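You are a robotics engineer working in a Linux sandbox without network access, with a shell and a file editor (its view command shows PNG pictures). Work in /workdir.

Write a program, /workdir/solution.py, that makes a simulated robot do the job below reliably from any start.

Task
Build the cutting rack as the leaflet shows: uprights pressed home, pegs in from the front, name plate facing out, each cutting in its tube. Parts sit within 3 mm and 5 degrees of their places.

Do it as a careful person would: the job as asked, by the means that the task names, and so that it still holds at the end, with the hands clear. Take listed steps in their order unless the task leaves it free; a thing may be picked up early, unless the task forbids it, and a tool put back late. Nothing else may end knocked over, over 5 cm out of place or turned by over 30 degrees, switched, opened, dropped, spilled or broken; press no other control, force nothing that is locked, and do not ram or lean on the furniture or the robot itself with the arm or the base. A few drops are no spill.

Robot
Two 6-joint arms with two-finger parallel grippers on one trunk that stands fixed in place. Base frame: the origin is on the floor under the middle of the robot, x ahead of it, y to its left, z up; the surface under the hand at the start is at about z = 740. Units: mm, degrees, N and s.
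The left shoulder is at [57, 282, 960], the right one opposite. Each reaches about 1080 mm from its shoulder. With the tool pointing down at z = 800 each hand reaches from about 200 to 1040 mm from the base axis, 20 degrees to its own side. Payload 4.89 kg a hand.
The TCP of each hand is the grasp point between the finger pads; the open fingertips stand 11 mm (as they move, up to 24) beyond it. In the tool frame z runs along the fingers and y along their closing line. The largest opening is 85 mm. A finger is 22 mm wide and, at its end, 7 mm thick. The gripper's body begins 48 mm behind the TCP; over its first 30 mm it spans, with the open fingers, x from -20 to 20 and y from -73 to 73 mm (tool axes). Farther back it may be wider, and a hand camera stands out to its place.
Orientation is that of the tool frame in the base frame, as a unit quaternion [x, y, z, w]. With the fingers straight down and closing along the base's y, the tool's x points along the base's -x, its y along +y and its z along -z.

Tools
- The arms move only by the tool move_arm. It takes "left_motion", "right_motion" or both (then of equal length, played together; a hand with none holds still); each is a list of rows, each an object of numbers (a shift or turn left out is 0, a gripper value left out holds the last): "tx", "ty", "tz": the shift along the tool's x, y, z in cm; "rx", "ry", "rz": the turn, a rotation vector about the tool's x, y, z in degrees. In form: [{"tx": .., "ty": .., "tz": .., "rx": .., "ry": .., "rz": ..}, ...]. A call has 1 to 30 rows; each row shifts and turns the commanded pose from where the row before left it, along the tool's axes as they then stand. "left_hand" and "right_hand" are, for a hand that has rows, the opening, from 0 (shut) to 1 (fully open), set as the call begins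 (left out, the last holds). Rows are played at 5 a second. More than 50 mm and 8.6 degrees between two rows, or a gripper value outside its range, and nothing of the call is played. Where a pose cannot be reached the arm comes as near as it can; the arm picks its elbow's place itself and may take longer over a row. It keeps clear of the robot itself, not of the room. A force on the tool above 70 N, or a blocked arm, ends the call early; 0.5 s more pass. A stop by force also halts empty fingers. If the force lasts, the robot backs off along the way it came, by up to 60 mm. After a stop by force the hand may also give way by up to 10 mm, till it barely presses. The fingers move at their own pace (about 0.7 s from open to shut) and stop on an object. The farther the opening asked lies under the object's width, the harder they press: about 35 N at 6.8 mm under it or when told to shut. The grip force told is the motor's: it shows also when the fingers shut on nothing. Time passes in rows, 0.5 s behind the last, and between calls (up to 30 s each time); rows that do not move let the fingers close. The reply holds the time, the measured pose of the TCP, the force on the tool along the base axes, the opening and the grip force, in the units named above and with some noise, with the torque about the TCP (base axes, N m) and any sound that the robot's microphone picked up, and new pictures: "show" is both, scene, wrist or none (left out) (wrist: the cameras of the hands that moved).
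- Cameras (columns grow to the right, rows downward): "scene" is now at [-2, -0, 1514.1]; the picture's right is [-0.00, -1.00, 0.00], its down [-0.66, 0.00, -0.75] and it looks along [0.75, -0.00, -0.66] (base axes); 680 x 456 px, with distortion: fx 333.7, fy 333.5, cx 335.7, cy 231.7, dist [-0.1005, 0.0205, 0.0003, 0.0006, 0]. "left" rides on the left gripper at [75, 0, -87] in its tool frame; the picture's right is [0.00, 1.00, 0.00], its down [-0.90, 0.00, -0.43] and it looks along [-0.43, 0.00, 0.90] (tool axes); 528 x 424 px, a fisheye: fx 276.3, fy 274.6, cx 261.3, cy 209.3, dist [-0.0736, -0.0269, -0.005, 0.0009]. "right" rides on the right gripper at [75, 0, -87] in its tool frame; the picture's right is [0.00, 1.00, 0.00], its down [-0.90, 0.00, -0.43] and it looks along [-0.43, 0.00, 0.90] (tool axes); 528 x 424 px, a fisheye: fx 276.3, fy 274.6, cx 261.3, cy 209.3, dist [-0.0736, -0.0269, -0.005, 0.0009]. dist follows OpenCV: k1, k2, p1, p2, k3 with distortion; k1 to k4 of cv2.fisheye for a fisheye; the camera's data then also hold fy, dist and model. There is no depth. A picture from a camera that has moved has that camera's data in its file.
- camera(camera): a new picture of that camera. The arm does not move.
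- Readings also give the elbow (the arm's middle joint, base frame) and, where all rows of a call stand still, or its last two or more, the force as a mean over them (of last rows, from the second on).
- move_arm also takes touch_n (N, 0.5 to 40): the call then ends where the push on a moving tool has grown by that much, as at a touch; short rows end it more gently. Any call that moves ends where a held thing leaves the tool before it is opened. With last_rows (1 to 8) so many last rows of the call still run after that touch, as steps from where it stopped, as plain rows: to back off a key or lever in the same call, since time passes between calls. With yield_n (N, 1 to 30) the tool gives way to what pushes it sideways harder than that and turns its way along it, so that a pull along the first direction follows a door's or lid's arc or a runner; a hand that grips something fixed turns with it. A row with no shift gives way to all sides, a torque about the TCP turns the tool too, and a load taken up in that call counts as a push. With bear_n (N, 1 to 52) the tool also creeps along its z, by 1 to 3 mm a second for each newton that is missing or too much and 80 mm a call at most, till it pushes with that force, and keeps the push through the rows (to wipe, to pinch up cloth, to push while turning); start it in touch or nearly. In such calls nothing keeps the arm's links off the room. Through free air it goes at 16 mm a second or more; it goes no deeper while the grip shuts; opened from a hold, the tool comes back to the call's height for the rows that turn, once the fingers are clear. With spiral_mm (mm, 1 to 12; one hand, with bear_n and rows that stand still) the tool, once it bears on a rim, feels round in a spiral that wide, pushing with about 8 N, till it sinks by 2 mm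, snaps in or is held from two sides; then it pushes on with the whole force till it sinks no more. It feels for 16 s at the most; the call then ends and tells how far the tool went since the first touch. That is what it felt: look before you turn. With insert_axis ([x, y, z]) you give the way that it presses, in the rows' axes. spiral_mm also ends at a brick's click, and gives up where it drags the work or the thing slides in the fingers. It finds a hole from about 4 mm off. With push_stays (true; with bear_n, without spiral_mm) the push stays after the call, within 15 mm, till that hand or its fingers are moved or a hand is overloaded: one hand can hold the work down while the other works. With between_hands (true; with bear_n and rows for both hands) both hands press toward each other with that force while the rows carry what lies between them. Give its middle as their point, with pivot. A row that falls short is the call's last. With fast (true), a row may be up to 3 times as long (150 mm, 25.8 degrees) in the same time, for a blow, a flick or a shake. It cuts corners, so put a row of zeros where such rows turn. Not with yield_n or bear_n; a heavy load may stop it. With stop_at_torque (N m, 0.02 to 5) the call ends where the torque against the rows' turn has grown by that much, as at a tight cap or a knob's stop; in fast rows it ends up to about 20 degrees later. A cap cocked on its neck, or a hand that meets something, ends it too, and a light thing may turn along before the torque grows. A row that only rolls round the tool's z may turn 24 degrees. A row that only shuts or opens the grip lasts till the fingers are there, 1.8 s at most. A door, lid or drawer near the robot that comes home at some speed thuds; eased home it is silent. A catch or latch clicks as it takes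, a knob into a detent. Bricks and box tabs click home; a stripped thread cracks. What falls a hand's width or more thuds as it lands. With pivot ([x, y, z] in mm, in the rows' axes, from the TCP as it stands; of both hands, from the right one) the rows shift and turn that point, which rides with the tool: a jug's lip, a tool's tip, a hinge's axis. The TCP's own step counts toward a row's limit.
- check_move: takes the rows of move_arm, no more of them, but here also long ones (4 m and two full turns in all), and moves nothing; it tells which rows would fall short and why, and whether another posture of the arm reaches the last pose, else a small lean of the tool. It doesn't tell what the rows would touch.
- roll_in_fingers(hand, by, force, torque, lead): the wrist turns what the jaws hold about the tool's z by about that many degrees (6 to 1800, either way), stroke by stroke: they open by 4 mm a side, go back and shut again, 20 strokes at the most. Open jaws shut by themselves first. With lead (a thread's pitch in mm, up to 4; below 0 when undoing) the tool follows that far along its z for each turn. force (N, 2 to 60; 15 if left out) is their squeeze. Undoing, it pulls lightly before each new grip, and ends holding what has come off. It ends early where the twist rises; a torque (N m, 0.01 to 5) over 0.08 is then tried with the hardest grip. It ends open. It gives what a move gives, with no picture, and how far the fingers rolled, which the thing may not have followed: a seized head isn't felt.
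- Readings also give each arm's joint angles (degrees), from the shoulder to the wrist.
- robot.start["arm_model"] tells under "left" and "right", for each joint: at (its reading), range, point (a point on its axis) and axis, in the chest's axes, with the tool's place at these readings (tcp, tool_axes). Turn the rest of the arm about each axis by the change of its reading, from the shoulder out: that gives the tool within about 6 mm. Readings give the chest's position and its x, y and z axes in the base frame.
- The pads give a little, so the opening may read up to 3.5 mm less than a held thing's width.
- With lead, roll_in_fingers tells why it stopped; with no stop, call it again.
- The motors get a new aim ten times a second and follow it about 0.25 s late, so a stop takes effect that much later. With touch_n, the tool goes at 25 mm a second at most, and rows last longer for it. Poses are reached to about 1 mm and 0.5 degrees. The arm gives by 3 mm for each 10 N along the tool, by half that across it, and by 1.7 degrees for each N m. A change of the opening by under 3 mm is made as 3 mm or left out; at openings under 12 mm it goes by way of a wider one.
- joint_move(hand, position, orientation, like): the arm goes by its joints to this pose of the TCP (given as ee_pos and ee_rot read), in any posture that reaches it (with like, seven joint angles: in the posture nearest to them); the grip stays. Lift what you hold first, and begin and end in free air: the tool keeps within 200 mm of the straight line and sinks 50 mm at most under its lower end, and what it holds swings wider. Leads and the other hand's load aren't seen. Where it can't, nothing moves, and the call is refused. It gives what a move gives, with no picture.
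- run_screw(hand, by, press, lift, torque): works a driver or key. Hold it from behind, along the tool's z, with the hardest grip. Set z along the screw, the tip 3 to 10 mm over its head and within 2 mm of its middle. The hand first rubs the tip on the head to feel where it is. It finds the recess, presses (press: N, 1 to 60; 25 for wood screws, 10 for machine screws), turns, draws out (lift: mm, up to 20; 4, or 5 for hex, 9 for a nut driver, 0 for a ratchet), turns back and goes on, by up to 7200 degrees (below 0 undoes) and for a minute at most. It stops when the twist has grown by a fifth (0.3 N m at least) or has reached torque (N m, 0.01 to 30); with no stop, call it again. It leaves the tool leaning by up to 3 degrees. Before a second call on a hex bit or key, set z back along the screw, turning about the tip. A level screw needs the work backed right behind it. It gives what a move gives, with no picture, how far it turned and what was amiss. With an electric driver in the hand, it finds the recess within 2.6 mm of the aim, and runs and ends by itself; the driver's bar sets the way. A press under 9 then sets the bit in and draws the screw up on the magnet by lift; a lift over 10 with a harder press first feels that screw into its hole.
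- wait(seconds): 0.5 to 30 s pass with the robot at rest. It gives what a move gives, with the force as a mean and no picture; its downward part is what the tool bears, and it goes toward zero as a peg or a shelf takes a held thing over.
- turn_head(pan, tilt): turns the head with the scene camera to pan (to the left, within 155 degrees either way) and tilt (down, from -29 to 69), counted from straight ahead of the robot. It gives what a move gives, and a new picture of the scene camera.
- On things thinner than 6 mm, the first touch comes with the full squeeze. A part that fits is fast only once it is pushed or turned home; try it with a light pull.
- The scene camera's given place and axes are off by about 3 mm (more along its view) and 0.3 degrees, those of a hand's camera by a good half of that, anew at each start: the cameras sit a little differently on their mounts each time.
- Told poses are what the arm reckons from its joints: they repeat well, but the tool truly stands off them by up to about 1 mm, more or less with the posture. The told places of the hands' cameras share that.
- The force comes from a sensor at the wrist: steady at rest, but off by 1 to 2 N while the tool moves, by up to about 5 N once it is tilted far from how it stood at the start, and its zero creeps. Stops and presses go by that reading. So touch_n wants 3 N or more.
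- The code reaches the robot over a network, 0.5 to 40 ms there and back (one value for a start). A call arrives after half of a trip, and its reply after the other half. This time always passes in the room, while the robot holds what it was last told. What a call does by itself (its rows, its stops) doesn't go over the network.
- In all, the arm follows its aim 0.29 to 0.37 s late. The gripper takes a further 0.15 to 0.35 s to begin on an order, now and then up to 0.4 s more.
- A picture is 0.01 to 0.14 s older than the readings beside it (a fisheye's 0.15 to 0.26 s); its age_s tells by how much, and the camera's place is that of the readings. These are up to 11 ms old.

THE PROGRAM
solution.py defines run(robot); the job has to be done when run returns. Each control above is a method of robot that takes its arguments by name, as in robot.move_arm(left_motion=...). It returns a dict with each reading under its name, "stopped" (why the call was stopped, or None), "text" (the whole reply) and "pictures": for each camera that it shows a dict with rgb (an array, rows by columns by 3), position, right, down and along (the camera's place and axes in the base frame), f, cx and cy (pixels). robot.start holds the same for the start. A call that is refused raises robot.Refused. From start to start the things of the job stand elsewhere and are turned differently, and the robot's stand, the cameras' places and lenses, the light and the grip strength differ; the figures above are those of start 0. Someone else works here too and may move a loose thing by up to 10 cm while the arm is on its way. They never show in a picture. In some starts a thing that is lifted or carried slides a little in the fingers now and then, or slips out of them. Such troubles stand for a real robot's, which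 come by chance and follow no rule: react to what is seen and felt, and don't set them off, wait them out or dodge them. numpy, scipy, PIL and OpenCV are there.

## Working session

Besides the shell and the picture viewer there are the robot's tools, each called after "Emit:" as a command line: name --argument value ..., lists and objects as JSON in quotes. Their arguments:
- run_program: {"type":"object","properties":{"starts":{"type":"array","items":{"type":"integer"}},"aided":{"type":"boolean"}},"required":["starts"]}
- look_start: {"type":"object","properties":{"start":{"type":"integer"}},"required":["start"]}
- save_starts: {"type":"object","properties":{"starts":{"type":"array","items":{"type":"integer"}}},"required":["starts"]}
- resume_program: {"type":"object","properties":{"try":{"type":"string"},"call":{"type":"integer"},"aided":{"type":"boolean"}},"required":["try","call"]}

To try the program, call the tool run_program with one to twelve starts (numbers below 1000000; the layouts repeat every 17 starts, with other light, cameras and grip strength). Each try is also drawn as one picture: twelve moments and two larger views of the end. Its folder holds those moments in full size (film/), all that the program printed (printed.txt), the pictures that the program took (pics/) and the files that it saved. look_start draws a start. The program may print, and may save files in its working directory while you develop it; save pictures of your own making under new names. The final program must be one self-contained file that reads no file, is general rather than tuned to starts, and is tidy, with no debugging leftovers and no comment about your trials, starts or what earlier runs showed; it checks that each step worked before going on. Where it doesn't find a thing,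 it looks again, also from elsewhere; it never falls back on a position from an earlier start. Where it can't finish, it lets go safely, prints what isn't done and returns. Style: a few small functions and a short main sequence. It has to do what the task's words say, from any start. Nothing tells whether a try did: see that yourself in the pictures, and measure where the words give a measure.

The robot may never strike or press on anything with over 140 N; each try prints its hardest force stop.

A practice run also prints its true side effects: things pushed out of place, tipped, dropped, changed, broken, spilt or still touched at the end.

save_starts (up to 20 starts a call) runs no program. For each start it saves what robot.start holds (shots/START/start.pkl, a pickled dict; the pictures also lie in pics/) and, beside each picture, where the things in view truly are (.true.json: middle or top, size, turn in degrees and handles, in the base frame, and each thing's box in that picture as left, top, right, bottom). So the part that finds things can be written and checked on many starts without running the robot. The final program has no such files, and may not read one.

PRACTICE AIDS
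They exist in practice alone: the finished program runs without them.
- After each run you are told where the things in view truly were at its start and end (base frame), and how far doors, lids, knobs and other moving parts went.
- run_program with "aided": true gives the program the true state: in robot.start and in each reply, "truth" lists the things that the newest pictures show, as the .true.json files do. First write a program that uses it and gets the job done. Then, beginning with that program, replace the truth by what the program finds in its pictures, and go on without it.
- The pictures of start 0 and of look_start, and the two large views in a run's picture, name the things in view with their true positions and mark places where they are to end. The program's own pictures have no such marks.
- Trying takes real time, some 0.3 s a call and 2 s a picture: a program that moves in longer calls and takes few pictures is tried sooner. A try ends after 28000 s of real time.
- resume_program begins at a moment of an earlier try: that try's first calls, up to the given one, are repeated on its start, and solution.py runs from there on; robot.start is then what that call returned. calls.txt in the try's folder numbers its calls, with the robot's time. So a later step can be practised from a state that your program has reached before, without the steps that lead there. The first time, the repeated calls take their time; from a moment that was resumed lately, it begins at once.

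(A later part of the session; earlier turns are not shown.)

View /workdir/tmp/a.png

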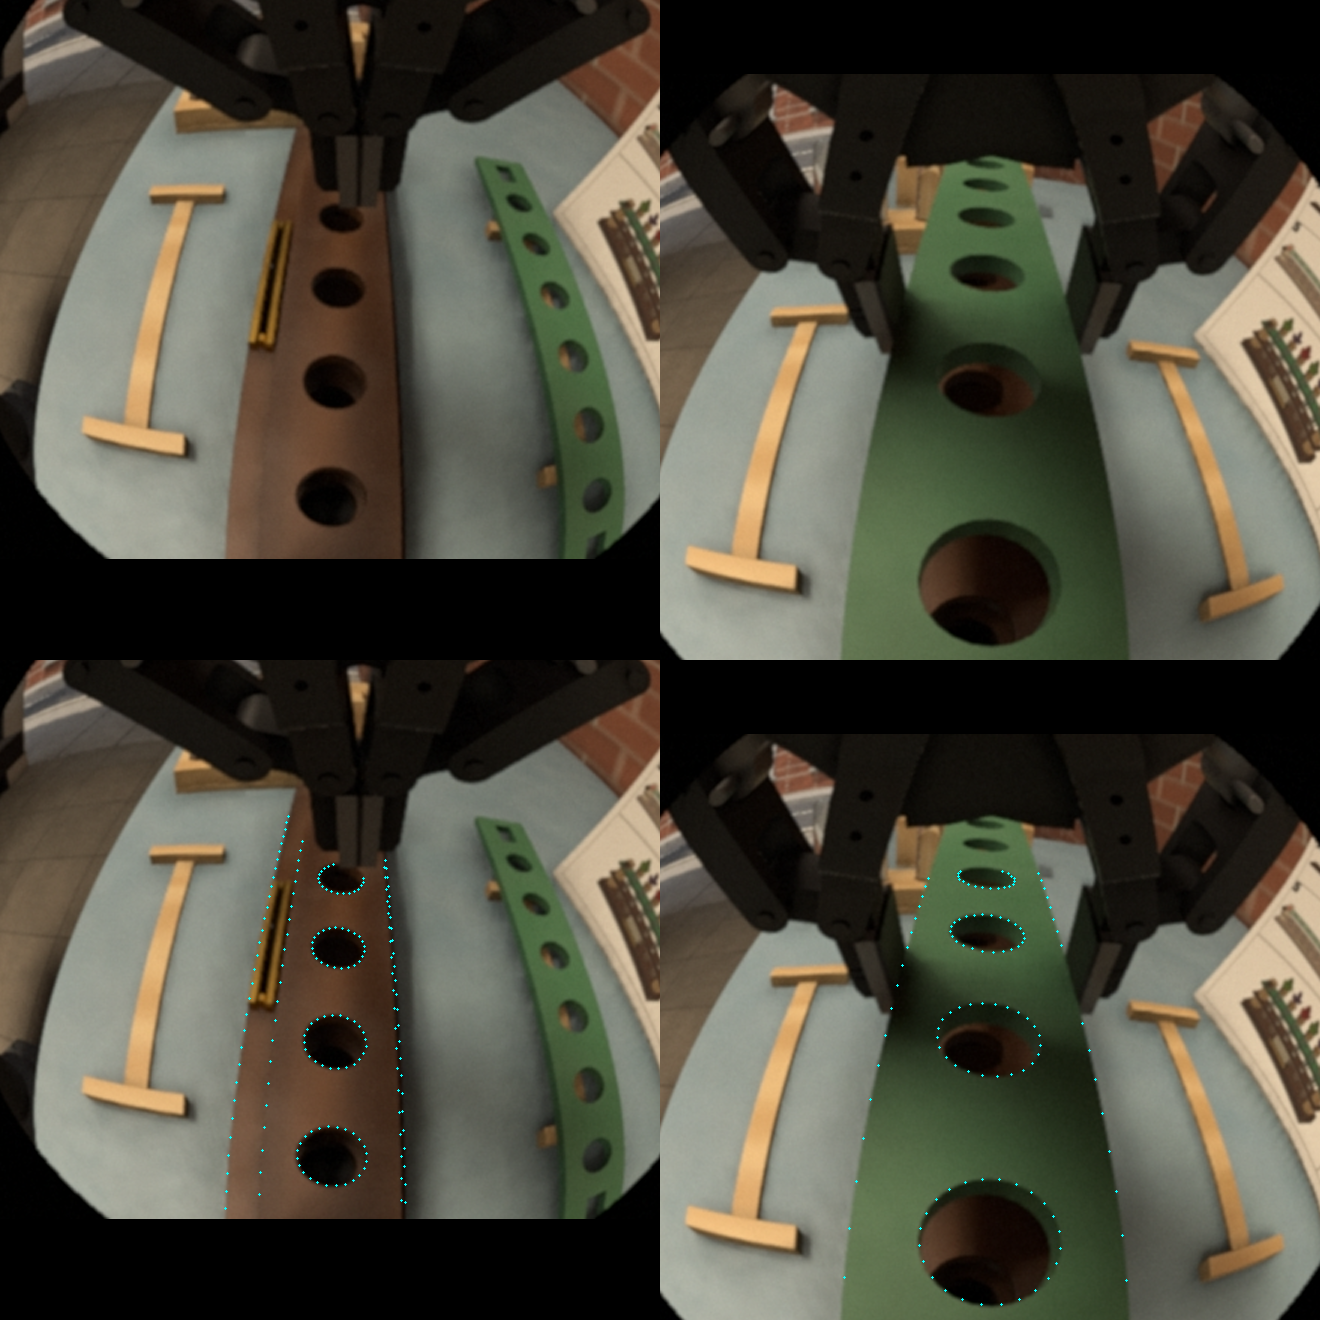

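```bash
cd /workdir; wc -l src/*.py; cat src/a_geo.py src/b_shapes*.py
```

```text
  110 src/a_geo.py
   58 src/b_shapes.py
   20 src/b_shapes2.py
  127 src/b_shapes3.py
  208 src/c_view.py
   62 src/d_bench.py
  114 src/e_arm.py
   89 src/f_job.py
  384 src/g_job.py
 1172 total
"""Builds the cutting rack of the leaflet.

Every thing on the table is a small model: boxes for clearance and sight lines, edges for
measuring. Colour finds a thing, its edges fix its pose. Each part is measured before it is
gripped, in the fingers, and again in its place. Units are mm, degrees and N; poses are 4x4.
"""
from collections import Counter
from contextlib import suppress
from dataclasses import dataclass
from functools import cached_property, lru_cache
from itertools import islice, product

import cv2
import numpy as np
from numpy.linalg import inv, norm
from scipy.ndimage import gaussian_filter1d, maximum_filter
from scipy.optimize import linear_sum_assignment
from scipy.spatial.transform import Rotation

TABLE = 740.0
BENCH = np.array([(540, -650), (1120, 650)])
PLAN, PLAN_STEP = BENCH + [(-90, -120), (90, 120)], 2.5
X, Y, Z = np.eye(3)
CUBE = np.array(list(product((-1, 1), repeat=3)))
NO_BOXES = np.zeros((0, 4, 4))


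class Trouble(Exception):
    """A step went otherwise than planned."""


# ---------------------------------------------------------------- geometry

def pose(position=(0, 0, 0), rotvec=(0, 0, 0)):
    result = np.eye(4)
    result[:3, :3] = Rotation.from_rotvec(rotvec, degrees=True).as_matrix()
    result[:3, 3] = position
    return result


def at(x=0, y=0, z=0, yaw=0):
    return pose((x, y, z), (0, 0, yaw))


DOWN = pose(rotvec=(0, 180, 0))


def apply(frame, points):
    return points @ frame[:3, :3].T + frame[:3, 3]


def unit(vectors):
    return vectors / (norm(vectors, axis=-1, keepdims=True) + 1e-9)


def rotvec(frame):
    return Rotation.from_matrix(frame[:3, :3]).as_rotvec(degrees=True)


def yaw_of(frame):
    return np.degrees(np.arctan2(frame[1, 0], frame[0, 0]))


def distance(a, b):
    return norm(a[:3, 3] - b[:3, 3])


def angle(a, b):
    return norm(rotvec(inv(a) @ b))


def box(x, y, z):
    """The matrix that maps the cube -1..1 to a box; each side is a range or a half width."""
    spans = np.array([(-s, s) if np.isscalar(s) else s for s in (x, y, z)], float)
    return at(*spans.mean(1)) @ np.diag([*abs(spans[:, 1] - spans[:, 0]) / 2, 1])


def grown(boxes, margin):
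    half = norm(boxes[:, :3, :3], axis=1, keepdims=True)
    result = boxes.copy()
    result[:, :3, :3] *= np.maximum(half + margin, 0.2) / half
    return result


def gaps(some, others):
    """The gap between each of some boxes and each of the others, or less; below 0 they overlap."""
    a, b = np.broadcast_arrays(some[:, None, :3], others[None, :, :3])
    result = (abs(a[..., 3] - b[..., 3]) - abs(a[..., :3]).sum(-1) - abs(b[..., :3]).sum(-1)).max(-1)
    near = result < 10
    a, b = a[near], b[near]
    edges_a, edges_b = (unit(m[..., :3].swapaxes(1, 2)) for m in (a, b))
    across = np.cross(edges_a[:, :, None], edges_b[:, None]).reshape(-1, 9, 3)
    axes = np.concatenate([edges_a, edges_b, unit(across + 1e-6)], axis=1)
    apart = abs(axes @ (a[..., 3:] - b[..., 3:]))[..., 0]
    result[near] = (apart - abs(axes @ a[..., :3]).sum(-1) - abs(axes @ b[..., :3]).sum(-1)).max(-1)
    return result


def hidden(eye, points, boxes):
    """Tells for each point whether one of the boxes lies between it and the eye."""
    result = np.zeros(points.shape[:-1], bool)
    for to_cube in inv(boxes):
        start = apply(to_cube, eye)
        way = apply(to_cube, points) - start + 1e-12
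        low, high = (-1 - start) / way, (1 - start) / way
        enter, leave = np.minimum(low, high).max(-1), np.maximum(low, high).min(-1)
        result |= (enter < leave) & (enter < 1) & (leave > 0)
    return result


# ---------------------------------------------------------------- shapes
# An edge is a row of samples, each a point, the edge's direction and its two faces' normals.

SQUARE = np.array([(1, -1), (1, 1), (-1, 1), (-1, -1)])
ROUND = np.array([(np.cos(a), np.sin(a)) for a in np.radians(np.arange(0, 360, 15))])


def edge(start, end, normal_a, normal_b):
    length = norm(end - start)
    count = int(np.clip(length / 3, 1, 6 + length / 12))
    return [(start + (end - start) * (i + 1) / (count + 1), unit(end - start), normal_a, normal_b)
            for i in range(count)]


def shell(outline, *levels):
    """The edges of a solid that has the outline at each level (z, half size in x, half size in y)."""
    levels = [(levels[0][0], 0, 0), *levels, (levels[-1][0], 0, 0)]
    rings = np.array([[(a * u, b * v, z) for u, v in outline] for z, a, b in levels], float)
    ahead = np.roll(rings, -1, axis=1)
    faces = unit(np.cross(ahead[1:] - rings[:-1], rings[1:] - ahead[:-1]))
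    samples = []
    for i, k in product(range(1, len(levels) - 1), range(len(outline))):
        samples += edge(rings[i, k], ahead[i, k], faces[i - 1, k], faces[i, k])
        if i < len(levels) - 2 and levels[i + 1][0] - levels[i][0] > 4:
            samples += edge(rings[i, k], rings[i + 1, k], faces[i, k - 1], faces[i, k])
    return np.array(samples)


def hole(outline, a, b, x=0, y=0, z=0):
    """The rim of a hole in an upward face."""
    ring = np.array([(x + a * u, y + b * v, z) for u, v in outline], float)
    return np.array([sample for p, q in zip(ring, np.roll(ring, -1, axis=0))
                     for sample in edge(p, q, Z, np.zeros(3))])


def moved(frame, edges):
    result = edges @ frame[:3, :3].T
    result[:, 0] += frame[:3, 3]
    return result


def slab(a, b, low, high, x=0):
    return moved(at(x), shell(SQUARE, (low, a, b), (high, a, b)))


def grips(width, centres, yaws, depths, pitches, leans=(0,), shift=0):
    """Ways to hold a part, each (cost, width, tool pose in the part's frame).

    The pads meet the part at a centre (x, y, z, cost), that deep from their tips. Pitch turns
    the tool about its closing line, lean tilts that line, and a pitched pad meets the part
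    nearer to its lower corner by `shift` for each degree.
    """
    ways = []
    for (*centre, cost), yaw, depth, pitch, lean in product(centres, yaws, depths, pitches, leans):
        tool = at(*centre, yaw) @ DOWN @ pose(rotvec=(lean, 0, 0)) @ pose(rotvec=(0, pitch, 0))
        cost += (lean / 5) ** 2 + (max(depths) - depth) / 3
        ways.append((cost, width, tool @ at(shift * pitch, 0, depth - fingertip(width))))
    return ways
def fingertip(opening):
    """How far the fingertips stand beyond the TCP."""
    return np.sqrt(57 ** 2 - (opening / 2 - 5.7) ** 2) - 32.5


@lru_cache
def hand_boxes(opening):
    """The gripper in its tool frame: fingers and links, then palm, body, lamp and camera."""
    gap, tip = opening / 2, fingertip(opening)
    finger = [box(11, (gap, gap + 7.5), (tip - 38, tip)),
              box(8, (gap + 7, gap + 13.5), (tip - 38, tip - 4)),
              box(19.5, (gap, gap + 14), (tip - 56, tip - 33)),
              box(14, (gap + 13, gap + 31), (tip - 52, tip - 36)),
              box(19.5, (0.85 * gap, gap + 34), (tip - 66, tip - 52)),
              box(19.5, (0, 58 + gap / 3), (-95, tip - 66))]
    body = [box(20, 42, (-100, -48)), box(38, 38, (-290, -78)),
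            box((-58, -30), 20, (-122, -81)), box((60, 101), 22, (-118, -82))]
    return np.array([*finger, *(at(yaw=180) @ part for part in finger), *body])


# ---------------------------------------------------------------- the kit
# A thing's frame has z up, x from the rack's front to its back and y along the rack.
# Colours are log(red / green), log(blue / green) and log(green), less those of the table.

@dataclass(eq=False)
class Kind:
    name: str
    boxes: list
    edges: list
    colour: tuple = None
    grain: float = 11       # the step of the search for it
    yaws: float = 45        # how far from square it may stand
    grips: list = ()
    swing: float = 1        # how far it may turn as it slides between the pads
    touch: float = 12       # the push that ends a stroke into its seat
    least_fit: float = 0.5  # the share of its edges that must show
    tender: slice = slice(0)    # the boxes that the fingers must keep off


DARK_WOOD, LIGHT_WOOD, GREEN_PAINT = (0.42, -0.28, -0.55), (0.31, -0.36, 0.1), (-0.23, -0.34, -0.15)
LEAVES = {"pothos": (0.02, -0.95), "inch plant": (0.46, 0.23), "coleus": (1.05, -0.16)}
PLANT_ORDER = ["pothos", "inch plant", "coleus"] * 2
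TUBE_YS, UPRIGHT_YS = (130, 78, 26, -26, -78, -130), (175, -175)
ALONG_X, ALONG_Y = (90, -90), (0, 180)
PITCHES = range(-50, 51, 10)


def rail(name, window, colour):
    edges = [slab(26, 200, 0, 8), *(hole(ROUND, 13.1, 13.1, 0, y, 8) for y in TUBE_YS),
             *(hole(SQUARE, window, 13.5, 0, y, 8) for y in UPRIGHT_YS)]
    centres = [(0, y, 4, (y / 38) ** 2) for y in range(-156, 157, 26)]
    return Kind(name, [box(26, 200, (0, 8))], edges, colour, swing=4,
                grips=grips(52, centres, ALONG_X, (8, 6), range(-40, 41, 10), range(-12, 13, 3), shift=0.12))


BASE = Kind("base", [box(40, 200, (0, 24)), box((-39, -26), 47, (24, 32))],
            [slab(40, 200, 0, 24), *(hole(ROUND, 13.1, 13.1, 5, y, 24) for y in TUBE_YS),
             *(hole(SQUARE, 8.35, 13.35, 5, y, 24) for y in UPRIGHT_YS)], DARK_WOOD, least_fit=0.4)
RAILS = DARK_RAIL, GREEN_RAIL = rail("dark rail", 16.5, DARK_WOOD), rail("green rail", 8.5, GREEN_PAINT)
REST = Kind("rail rest", [box(35, (96, 112), (0, 12)), box(35, (-112, -96), (0, 12)), box(10, 96, (0, 5))], [])
HOLDER = Kind("tube holder", [box((-125, 125), 33, (0, 30))], [slab(125, 33, 0, 30)], LIGHT_WOOD)
BLOCK = Kind("cutting block", [box(90, 35, (0, 75))], [slab(90, 35, 0, 75)], LIGHT_WOOD, yaws=90)
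STAND = Kind("plate stand", [box(20, 50, (0, 12)), box(6.5, 47, (12, 20))], [slab(20, 50, 0, 12)],
             LIGHT_WOOD, grain=6, yaws=90)
UPRIGHT = Kind(
    "upright",
    [box(8, 13, (-16, 0)), box(24, 13, (0, 24.7)), box(16, 13, (24.7, 70)), box(8, 13, (70, 104))],
    [shell(SQUARE, (-16, 6, 11), (-14, 8, 13), (0, 8, 13)), slab(24, 13, 0, 24.7),
     shell(SQUARE, (24.7, 16, 13), (66.6, 16, 13), (70, 14, 11)),
     shell(SQUARE, (70, 8, 13), (100, 8, 13), (104, 5.6, 10.6)),
     *(moved(pose((0, 0, 84), (0, side, 0)), hole(SQUARE, 6.6, 6.5, z=8)) for side in (90, -90))],
    LIGHT_WOOD, grain=6,
    grips=grips(26, [(0, 0, 85, 0)], ALONG_Y, (18,), PITCHES))
PEG = Kind(
    "peg", [box((-18, 0), 10, (0, 18)), box((0, 30), 6, (0, 12))],
    [slab(8.5, 9.7, 0.3, 17.3, x=-9.4),
     moved(pose((0, 0, 6.1), (0, 90, 0)), shell(SQUARE, (-0.9, 5.9, 5.9), (27.2, 5.9, 5.9), (30, 3.5, 3.5)))],
    DARK_WOOD, grain=4, yaws=180, swing=4,
    grips=grips(20, [(-13.5, 0, 10, 0)], ALONG_Y, (8, 6, 4), PITCHES)
    + grips(48, [(6, 0, 6, 2)], ALONG_X, (4.5, 3), PITCHES, shift=0.15))
PLATE = Kind("name plate", [box(1.5, 40, (0, 30))], [slab(1.5, 40, 0, 30)], least_fit=0.4,
             grips=grips(80, [(x, 0, 22, abs(x) / 4) for x in (0, -4, -7)], ALONG_Y, (8, 6), PITCHES))
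TUBE = Kind("tube", [box(10.3, 10.3, (0, 120))], [hole(ROUND, r, r, z=120.3) for r in (12.4, 10.8)], swing=0.2, least_fit=0.6,
            grips=grips(25, [(0, 0, 108, 0)], range(0, 360, 30), (13, 10, 7), range(-30, 31, 10)))
CUTTING = Kind(
    "cutting", [box(3, 3, (-66, -12)), box(8, 8, (-12, 0)), box(11.3, 11.3, (0, 11)),
                box(3, 18.5, (15, 44)), box(3, 12, (44, 54)), box(3, 7, (54, 62))],
    [shell(ROUND, (0, 13.5, 13.8), (11.6, 13.3, 13.6))], swing=0.6, touch=5, least_fit=0.25, tender=slice(3, None),
    grips=grips(28, [(0, 0, 6, 0)], [side + turn for side in ALONG_X for turn in range(-30, 31, 10)],
                (4.5, 3.5, 2.5), range(-42, 43, 7), (0, 4, -4), shift=0.18))


@dataclass(eq=False)
class Seat:
    """A place on the table (no owner), on a thing or in a hand, and the straight way out of it."""
    owner: object
    place: np.ndarray
    way: tuple = (0, 0, 30)

    @property
    def frame(self):
        return np.eye(4) if self.owner is None else self.owner.pose

    @property
    def pose(self):
        return self.frame @ self.place

    @property
    def exit(self):
        return pose(self.frame[:3, :3] @ self.way)


@dataclass(eq=False)
class Thing:
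    kind: Kind
    seat: Seat
    plant: str = None
    snags: tuple = ()       # the grips that have failed on it

    @property
    def pose(self):
        return self.seat.pose

    @pose.setter
    def pose(self, value):
        self.seat = Seat(self.seat.owner, inv(self.seat.frame) @ value, self.seat.way)

    @property
    def boxes(self):
        return self.pose @ np.array(self.kind.boxes)

    @property
    def edges(self):
        return moved(self.pose, np.concatenate(self.kind.edges))

    @property
    def root(self):
        return self.seat.owner.root if isinstance(self.seat.owner, Thing) else self


CONTENTS = {
    HOLDER: [(UPRIGHT, at(85, 0, 30), 30), *((TUBE, at(x, 0, 8), 35) for x in (-100, -45, 10))],
    BLOCK: [(CUTTING, at(x, 0, 75), 74) for x in (-60, 0, 60)],
    STAND: [(PLATE, at(z=12), 20)],
}
```

```bash
cd /workdir; cat src/c_view.py src/d_bench.py
```

```text
# ---------------------------------------------------------------- seeing

class View:
    """A picture with its camera's pose, and the boxes of the hands that stand in it."""

    def __init__(self, picture, mount, hands):
        self.lens, self.hands = picture, hands
        self.rgb = picture["rgb"].astype(np.float32)
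        axes = np.column_stack([picture[name] for name in ("right", "down", "along")])
        self.pose = pose(picture["position"], rotvec(axes)) @ mount

    @property
    def eye(self):
        return self.pose[:3, 3]

    def project(self, points, mount=np.eye(4)):
        x, y, z = np.moveaxis(apply(inv(self.pose @ mount), points), -1, 0)
        k = self.lens["dist"]
        if self.lens["model"] == "fisheye":
            radius = np.hypot(x, y) + 1e-9
            off = np.minimum(np.arctan2(radius, z), 1.2)
            scale = off * np.polyval([*k[::-1], 1], off ** 2) / radius
            u, v = x * scale, y * scale
        else:
            x, y = x / z, y / z
            r2 = x * x + y * y
            scale = np.polyval([k[4], k[1], k[0], 1], r2)
            u = x * scale + 2 * k[2] * x * y + k[3] * (r2 + 2 * x * x)
            v = y * scale + 2 * k[3] * x * y + k[2] * (r2 + 2 * y * y)
        return np.stack([self.lens["cx"] + self.lens["f"] * u, self.lens["cy"] + self.lens["fy"] * v], -1)

    def shows(self, points, boxes):
        """Tells which points lie in the picture, hidden neither by the boxes nor by a hand."""
        pixels = self.project(points)
        inside = ((pixels > 4) & (pixels < np.array(self.rgb.shape[1::-1]) - 5)).all(-1)
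        ahead = unit(points - self.eye) @ self.pose[:3, 2] > 0.55
        return inside & ahead & ~hidden(self.eye, points, np.concatenate([boxes, self.hands]))

    def sample(self, pixels):
        return cv2.remap(self.rgb, pixels.astype(np.float32), None, cv2.INTER_CUBIC,
                         borderMode=cv2.BORDER_REPLICATE)

    def colours(self, points):
        """The colours that the picture has at a grid of points; NaN where it doesn't show them."""
        red, green, blue = np.moveaxis(np.log(self.sample(self.project(points)).clip(0) + 8), -1, 0)
        return np.where(self.shows(points, NO_BOXES)[..., None], np.dstack([red - green, blue - green, green]), np.nan)

    @cached_property
    def table_colour(self):
        colours = self.colours(table_grid(BENCH, 5))
        blueness = colours[..., 1] - colours[..., 0]
        return np.median(colours[blueness >= np.nanpercentile(blueness, 66)], axis=0)

    @cached_property
    def plan(self):
        """The picture's colours laid out on the table's plane, less the table's."""
        return self.colours(table_grid(PLAN, PLAN_STEP)) - self.table_colour

    def cells(self, points):
        """The row and column in the plan where points show."""
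        sight = points - self.eye
        ground = self.eye[:2] + sight[..., :2] * (TABLE - self.eye[2]) / sight[..., 2:]
        return np.rint((ground - PLAN[0]) / PLAN_STEP).astype(np.int32)

    def likeness(self, colour, boxes):
        """How much the plan looks like that colour, from 0 to 1; NaN where the boxes cover it."""
        hue, off = np.array(colour[:2]), self.plan - colour
        share = self.plan[..., :2] @ hue / (hue @ hue)
        aside = off[..., :2] @ unit(hue[::-1] * (1, -1))
        image = np.clip(1.5 * share - 0.2, 0, 1) * np.exp(-(aside / 0.25) ** 2 - (off[..., 2] / 1.1) ** 2)
        for part in boxes:
            cv2.fillConvexPoly(image, cv2.convexHull(self.cells(apply(part, CUBE))[:, ::-1].copy()), np.nan)
        return image


def table_grid(area, step):
    return np.dstack(np.broadcast_arrays(*np.ix_(*(np.arange(*span, step) for span in area.T)), TABLE))


def pick_out(image, cells):
    return image[tuple(np.moveaxis(cells.clip(0, np.array(image.shape[:2]) - 1), -1, 0))]


def sightings(kind, rest, views, boxes, area):
    """Poses on the table where the colour steps as it would at the kind's outline, best first."""
    edges = moved(rest, np.concatenate(kind.edges))
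    edges = edges[norm(edges[:, 2] + edges[:, 3], axis=1) > 1.1]
    middle = edges[:, 0].mean(0)
    edges[:, 0] -= middle
    endwise = abs(edges[:, 2, 0] + edges[:, 3, 0]) > abs(edges[:, 2, 1] + edges[:, 3, 1])
    edges = np.concatenate([half[np.linspace(0, len(half) - 1, 24).astype(int)]
                            for half in (edges[endwise], edges[~endwise])])
    spots = table_grid(area, kind.grain).reshape(-1, 3) + middle * Z
    step = np.degrees(1.4 * kind.grain / norm(edges[:, 0, :2], axis=1).max())
    yaws = np.arange(-kind.yaws, kind.yaws, step)
    total, count = np.zeros((2, len(yaws), len(spots)))
    for view in views:
        image = view.likeness(kind.colour, boxes)
        near = pick_out(maximum_filter(image > 0.5, kind.grain), view.cells(spots))
        for i, yaw in enumerate(yaws):
            points, _, face_a, face_b = moved(at(yaw=yaw), edges).swapaxes(0, 1)
            outward = (face_a + face_b) * (0.4 * kind.grain + 0.5)
            inner, outer = (pick_out(image, view.cells(spots[near, None] + points + k * outward)) for k in (-1, 1))
            a, b = ((view.eye - spots[near]) @ face.T - (points * face).sum(1) for face in (face_a, face_b))
            rise = np.where(a * b < 0, inner - outer, np.nan)
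            total[i, near] += np.nansum(rise, axis=1)
            count[i, near] += np.isfinite(rise).sum(1)
    scores = total / (count + 15)
    while scores.max() > 0.2:
        i, j = np.unravel_index(np.argmax(scores), scores.shape)
        yield scores[i, j], at(*spots[j], yaws[i]) @ at(*-middle) @ rest
        scores[np.ix_(abs(yaws - yaws[i]) < 2.5 * step, norm(spots - spots[j], axis=1) < 2.5 * kind.grain)] = 0


def visible_edges(view, edges, boxes):
    """The samples of the edges that a view shows; of a round face only the outline counts."""
    sight = unit(view.eye - edges[:, 0])
    facing = np.einsum("nij,nj->ni", edges[:, 2:], sight)
    smooth = (edges[:, 2] * edges[:, 3]).sum(1) > 0.9
    keep = np.where(smooth, facing.prod(1) < 0, facing.max(1) > 0.15)
    keep &= abs((sight * edges[:, 1]).sum(1)) < 0.98
    return edges[keep][view.shows(edges[keep, 0], boxes)]


def contrast_across(view, pixels, along, across, offsets, blur):
    """How clearly an edge runs at each offset across each sample, from 0 to 1."""
    lines = pixels[:, None] + offsets[:, None] * across[:, None]
    profile = np.mean([view.sample(lines + k * along[:, None]) for k in (-1.5, -0.5, 0.5, 1.5)], 0)
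    step = offsets[1] - offsets[0]
    slope = norm(gaussian_filter1d(profile, blur / step, axis=1, order=1), axis=2) / step
    return slope / (slope + 4 + 0.02 * profile.mean(2))


def probe(shown, trace, x, reach):
    """Looks across the edges up to `reach` pixels to either side of where parameters x put them.

    Gives the offsets, the contrast there, and how each sample moves with each parameter.
    """
    offsets = np.linspace(-reach - 1.5, reach + 1.5, 61)
    contrast, motion = [], []
    for view, edges in shown:
        pixels = trace(x, view, edges[:, 0])
        along = unit(trace(x, view, edges[:, 0] + 0.1 * edges[:, 1]) - pixels)
        across = along[:, ::-1] * (-1, 1)
        contrast.append(contrast_across(view, pixels, along, across, offsets, max(0.6, reach / 20)))
        motion.append(np.transpose([((trace(x + d, view, edges[:, 0]) - pixels) * across).sum(1) * 100
                                    for d in np.eye(len(x)) / 100]))
    return offsets, np.concatenate(contrast), np.concatenate(motion)


def best_jump(offsets, contrast, motion, scale):
    """Of many steps of about that scale, the one that lays most samples on edges."""
    steps = np.random.default_rng(0).normal(size=(3000, motion.shape[1])) * scale
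    steps[0] = 0
    index = np.rint((steps @ motion.T - offsets[0]) / (offsets[1] - offsets[0]))
    index = np.clip(index, 0, len(offsets) - 1).astype(int)
    score = maximum_filter(contrast, (1, 3))[np.arange(len(contrast)), index].mean(1)
    return steps[np.argmax(score - 0.002 * (steps ** 2).sum(1))]


def nearest_edges(offsets, contrast, reach):
    """For each sample the offset of the edge that it belongs to, and that edge's contrast."""
    before, here, after = contrast[:, :-2], contrast[:, 1:-1], contrast[:, 2:]
    peaks = here * (here >= before) * (here > after)
    best = np.argmax(peaks * np.exp(-(offsets[1:-1] / reach) ** 2), axis=1)
    a, b, c, strength = (v[np.arange(len(best)), best] for v in (before, here, after, peaks))
    fine = np.clip((a - c) / (2 * (a - 2 * b + c) - 1e-9), -1, 1)
    return offsets[1:-1][best] + fine * (offsets[1] - offsets[0]), strength


def align(edges, views, boxes, frame, spread):
    """Fits edges (base frame) to the views.

    `spread` says how far they may shift and turn about the axes of `frame`, and with six more
    values how far the camera may on its mount. Gives the edges' motion, the mount's, and the
    share of the visible samples that then lie on an edge.
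    """
    free = np.flatnonzero(spread)

    def motions(x):
        full = np.zeros(12)
        full[free] = x * np.asarray(spread)[free]
        return frame @ pose(full[:3], full[3:6]) @ inv(frame), pose(full[6:9], full[9:])

    def trace(x, view, points):
        motion, mount = motions(x)
        return view.project(apply(motion, points), mount)

    shown = [(view, visible_edges(view, edges, boxes)) for view in views]
    shown = [(view, seen) for view, seen in shown if len(seen) >= 12]
    x = np.zeros(len(free))
    if not shown:
        return *motions(x), 0.0
    sway = np.percentile(norm(probe(shown, trace, x, 1)[2], axis=1), 80)
    for scale in (1, 0.5, 0.25, 0.12):
        if sway * scale > 1:
            x += best_jump(*probe(shown, trace, x, 3 * sway * scale), scale)
    for reach in (2.5, 1.8, 1.5):
        offsets, contrast, motion = probe(shown, trace, x, reach)
        miss, strength = nearest_edges(offsets, contrast, reach)
        for _ in range(5):
            weight = strength ** 2 / (1 + (miss / (reach / 3.5)) ** 2) ** 2
            step = np.linalg.solve(motion.T * weight @ motion + np.eye(len(x)), motion.T @ (weight * miss) - x)
            x, miss = x + step, miss - motion @ step
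    pixels_per_mm = np.concatenate([view.lens["f"] / norm(seen[:, 0] - view.eye, axis=1) for view, seen in shown])
    return *motions(x), np.mean((abs(miss) < np.maximum(0.8, 0.55 * pixels_per_mm)) & (strength > 0.3))


# ---------------------------------------------------------------- what stands where

TABLE_BOX = box((400, 1300), 900, (TABLE - 40, TABLE))
IN_SEAT = (0.7, 0.7, 0.5, 1, 1, 1)
GOOD_FIT = 0.5


def on_table(kind, reach):
    """The spread of a thing that stands on the table and may be about `reach` off."""
    radius = max(norm(part[:2, :3].sum(1)) for part in kind.boxes)
    return reach, reach, 0, 0, 0, np.degrees(reach / radius)


def around(thing, reach):
    return thing.pose[:2, 3] + np.array([[-reach], [reach]])


class Bench:
    """The things on the table, as last measured."""

    def __init__(self):
        self.things = []

    def all(self, kind):
        return [thing for thing in self.things if thing.kind is kind]

    def family(self, thing):
        return [thing] + [t for child in self.things if child.seat.owner is thing for t in self.family(child)]

    def boxes(self, without=()):
        return np.concatenate([NO_BOXES, *(t.boxes for t in self.things if t not in without)])

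    def add(self, kind, place):
        thing = Thing(kind, Seat(None, place))
        self.things += [thing, *(Thing(part, Seat(thing, seat, (0, 0, rise)))
                                 for part, seat, rise in CONTENTS.get(kind, ()))]
        return thing

    def fit(self, thing, views, spread, frame=None):
        """Moves a thing, with what it carries, onto its edges in the views; tells how well they fit."""
        edges = np.concatenate([t.edges for t in self.family(thing)])
        frame = at(*thing.pose[:3, 3]) if frame is None else frame
        motion, _, support = align(edges, views, grown(self.boxes(), -1.5), frame, spread)
        if support > thing.kind.least_fit:
            thing.pose = motion @ thing.pose
        return support

    def search(self, thing, views, area=BENCH):
        """Looks for a thing anywhere in an area of the table; tells whether it is found."""
        kind, before, others = thing.kind, thing.seat, self.boxes(without=self.family(thing))
        rest = at(z=12 if kind in RAILS else 0)
        close = [view for view in views if len(view.hands)] or views
        best = 0, before
        for score, place in islice(sightings(kind, rest, views, others, area), 4):
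            thing.seat = Seat(None, place)
            support = min(self.fit(thing, close, on_table(kind, reach)) for reach in (0.5 * kind.grain, 1))
            if support > GOOD_FIT and gaps(thing.boxes, np.array([TABLE_BOX, *others])).min() > -4:
                best = max(best, (support + 0.5 * score, thing.seat), key=lambda entry: entry[0])
        thing.seat = best[1]
        return best[1] is not before
```

```bash
cd /workdir; cat src/e_arm.py src/f_job.py
```

```text
# ---------------------------------------------------------------- the arms

WRIST_BEHIND_TCP, WRIST_LINK, WRIST_ASIDE, ARM_LENGTH, ROLL_LIMIT = 242, 100, 134, 808, 168


def tool_at(x, y, z, lean_x=0, lean_y=0, yaw=0):
    return pose((x, y, z), (lean_x, lean_y, 0)) @ at(yaw=yaw) @ DOWN


class Arm:
    """One arm: where it is, what it can reach, and its moves."""

    def __init__(self, robot, side):
        self.robot, self.side, self.sign = robot, side, 1 if side == "left" else -1
        start = robot.start
        self.shoulder = start["chest position"] + start["arm_model"][side]["point"][0] @ np.array(start["chest axes"])
        self.mount = np.eye(4)
        self.read(start)

    def read(self, reply):
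        turn = Rotation.from_quat(reply[self.side + "_ee_rot"]).as_rotvec(degrees=True)
        self.pose = pose(reply[self.side + "_ee_pos"], turn)
        self.opening, self.grip_force = reply[self.side + "_opening"], reply[self.side + "_grip_force"]

    def settle(self):
        self.read(self.robot.wait(seconds=0.5))
        return self

    def posture(self, tools):
        """For tool poses: the forearm's end from the shoulder, the wrist's link and side, its roll."""
        along = tools[..., :3, 2]
        wrist = tools[..., :3, 3] - WRIST_BEHIND_TCP * along - self.shoulder
        heading = np.arctan2(wrist[..., 1], wrist[..., 0])
        heading += self.sign * np.arcsin(WRIST_ASIDE / norm(wrist[..., :2], axis=-1).clip(WRIST_ASIDE))
        left = np.stack([-np.sin(heading), np.cos(heading), 0 * heading], -1)
        link = unit(np.cross(along, left))
        roll = np.degrees(np.arctan2(*(-(link * tools[..., :3, axis]).sum(-1) for axis in (1, 0))))
        return wrist + self.sign * WRIST_ASIDE * left - WRIST_LINK * link, link, left, roll

    def spare(self, tools):
        """How much reach is left at tool poses; below 0 they are out of reach."""
        forearm, _, _, roll = self.posture(tools)
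        return np.where(abs(roll) < ROLL_LIMIT, ARM_LENGTH - norm(forearm, axis=-1), -100)

    def within_reach(self, tool):
        """The pose, drawn in toward the shoulder as far as need be."""
        forearm = self.posture(tool)[0]
        excess = norm(forearm[:2]) - np.sqrt(ARM_LENGTH ** 2 - forearm[2] ** 2)
        return pose(-max(0, excess) * unit(forearm * (1, 1, 0))) @ tool

    def boxes(self, tools, opening):
        """The hand, the wrist and the forearm's end at tool poses."""
        forearm, link, left, _ = self.posture(tools)
        frames = np.zeros((2, *tools.shape))
        frames[..., 3, 3] = 1
        for frame, (x, y) in zip(frames, ((link, -self.sign * left), (unit(-forearm), left))):
            frame[..., :3, :] = np.stack([x, y, np.cross(x, y), self.shoulder + forearm], -1)
        parts = [tools @ part for part in hand_boxes(opening)]
        return np.stack([*parts, frames[0] @ box(55, (0, 190), 55), frames[1] @ box((-55, 300), 55, 55)], -3)

    def line(self, start, end, step):
        """Poses from start to end, about a step apart, that don't wind the wrist past its stop."""
        ends = []
        for tool in (start, end):
            lean = unit(np.cross(-Z, tool[:3, 2])) * np.degrees(np.arccos(np.clip(-tool[2, 2], -1, 1)))
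            yaw = yaw_of(pose(rotvec=-lean) @ tool @ DOWN)
            ends.append([*tool[:3, 3], *lean[:2], yaw + 360 * round((self.posture(tool)[3] - yaw) / 360)])
        change = np.subtract(*ends)
        count = int(max(norm(change[:3]) / step, norm(change[3:]) / min(7, step / 2))) + 1
        return [tool_at(*values) for values in np.linspace(*ends, count + 1)[1:]]

    def follow(self, path, **options):
        """Moves through the poses; gives the reason if the move ends early."""
        for first in range(0, len(path), 30):
            poses = [self.pose, *path[first:first + 30]]
            steps = [inv(a) @ b for a, b in zip(poses, poses[1:])]
            rows = [dict(zip(("tx", "ty", "tz", "rx", "ry", "rz"), map(float, (*s[:3, 3] / 10, *rotvec(s)))))
                    for s in steps]
            try:
                reply = self.robot.move_arm(**{self.side + "_motion": rows}, **options)
            except self.robot.Refused as refusal:
                return str(refusal)
            self.read(reply)
            if reply["stopped"] or distance(self.pose, poses[-1]) > 15:
                return reply["stopped"] or "fell short"
        return None

    def slide(self, goal, step=4, **options):
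        return self.follow(self.line(self.pose, goal, step), **options)

    def shift(self, by, step=4, **options):
        return self.slide(pose(by) @ self.pose, step, **options)

    def feel_in(self):
        """Feels round for the hole that the held part has just missed."""
        self.follow([self.pose] * 5, bear_n=8, spiral_mm=3.5, insert_axis=(-self.pose[2, :3]).tolist())

    def grip(self, opening):
        self.follow([self.pose], **{self.side + "_hand": float(np.clip(opening / 85, 0, 1))})

    def clasp(self, width):
        """Shuts the fingers on a soft thing only until they just bear on it."""
        for opening in width - np.arange(1.7, 4, 0.7):
            self.grip(opening)
            if np.mean([self.settle().grip_force for _ in range(3)]) > 0.35:
                return
            self.grip(opening + 4)

    def look(self):
        self.settle()
        picture = self.robot.camera(camera=self.side)["pictures"][self.side]
        return View(picture, self.mount, self.pose @ hand_boxes(self.opening)[:-1])


# ---------------------------------------------------------------- planning

@dataclass
class Plan:
    """An arm's grip on a part: the tool's pose in the part's frame, and the fingers' opening."""
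    cost: float
    arm: Arm = None
    tool: np.ndarray = None
    width: float = 0
    opening: float = 0

    @property
    def holds(self):
        return self.arm.opening > self.width - 4.5


def crowding(boxes, obstacles):
    """For each row of boxes a cost that grows as they near the obstacles; endless where they touch."""
    near = gaps(boxes.reshape(-1, 4, 4), obstacles).reshape(len(boxes), -1)
    return np.where(near.min(1) < 0.6, np.inf, (np.maximum(0, 1 - near / 8) ** 2).sum(1) / 3)


def plan_grip(bench, arms, part, start, goal):
    """The best way to take a part from one seat to another with a single grip."""
    costs, widths, tools = map(np.array, zip(*part.kind.grips))
    for snag in part.snags:
        costs = costs + 5 * (abs((tools - snag) / (0.25, 0.25, 0.25, 15)).max((1, 2)) < 1)
    poses = np.array([start.pose, goal.pose, start.exit @ start.pose, goal.exit @ goal.pose])[:, None] @ tools
    tilt = np.degrees(np.arccos(np.clip(-poses[..., 2, 2], -1, 1))).max(0)
    others = [TABLE_BOX, *bench.boxes(without=[part])]
    stations = []   # the part's pose, the hand's rise over it, whether the hand is open
    for seat in (start, goal):
        stations += [(seat.pose, 0, False), *((seat.pose, rise, True) for rise in (0, 25, 50))]
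    stations += [(pose(share * goal.exit[:3, 3]) @ goal.pose, 0, False) for share in (0.4, 1)]
    best = Plan(np.inf)
    for arm, width, (slack, extra) in product(arms, set(widths), ((14, 0), (7, 1.5))):
        spare, roll = arm.spare(poses).min(0), abs(arm.posture(poses)[3]).max(0)
        total = costs + extra + (tilt / 12) ** 2 + (roll / 130) ** 2 + 2 * np.exp(-spare / 12) + np.exp(-spare / 100)
        total[(spare < 0) | (tilt > 56) | (widths != width)] = np.inf
        wide = min(85, width + slack)
        for batch in np.array_split(np.argsort(total), len(total) // 40 + 1):
            for place, rise, is_open in stations:
                batch = batch[total[batch] < best.cost]
                if len(batch):
                    hand = arm.boxes(at(z=rise) @ place @ tools[batch], wide if is_open else width)
                    total[batch] += crowding(hand, np.array([*others, *(place @ part.kind.boxes)[part.kind.tender]]))
            for i in batch:
                if total[i] < best.cost:
                    best = Plan(total[i], arm, tools[i], width, wide)
    return best


def lowest(boxes):
    return (boxes[:, 2, 3] - abs(boxes[:, 2, :3]).sum(1)).min()


def highest(boxes):
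    return (boxes[:, 2, 3] + abs(boxes[:, 2, :3]).sum(1)).max(initial=TABLE + 140)


def plan_route(bench, arm, goal):
    """Poses that take the hand and its load to the goal: straight if near, else over everything."""
    load = [thing for thing in bench.things if thing.seat.owner is arm]
    carried = np.concatenate([NO_BOXES, *(inv(arm.pose) @ thing.boxes for thing in load)])
    obstacles = np.array([TABLE_BOX, *bench.boxes(without=load)])

    def moving(tool):
        return np.concatenate([arm.boxes(tool, round(arm.opening)), tool @ carried])

    def raised(tool, margin):
        return at(z=max(0, highest(obstacles) + margin - lowest(moving(tool)))) @ tool

    def path(corners, step):
        return [arm.within_reach(tool) for a, b in zip([arm.pose, *corners], corners) for tool in arm.line(a, b, step)]

    def clearance(tools):
        return min(gaps(moving(tool), obstacles).min() for tool in tools)

    at_ends = clearance([arm.pose, goal])
    routes = [[goal]] if distance(arm.pose, goal) < 110 and at_ends > 0 else []
    routes += [[raised(arm.pose, margin), raised(goal, margin), goal] for margin in (25, 5, -25, -55)]
    for needed in (min(8, at_ends - 0.5), min(0.5, at_ends - 0.5)):
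        for corners in routes:
            if clearance(path(corners, 14)) > needed:
                tools = [arm.pose, *path(corners, 30)]
                return [tool for leg in zip(tools, tools[1:]) for tool in arm.line(*leg, 8 if clearance(leg) < 12 else 40)]
    raise Trouble("there is no free way for the hand")
```

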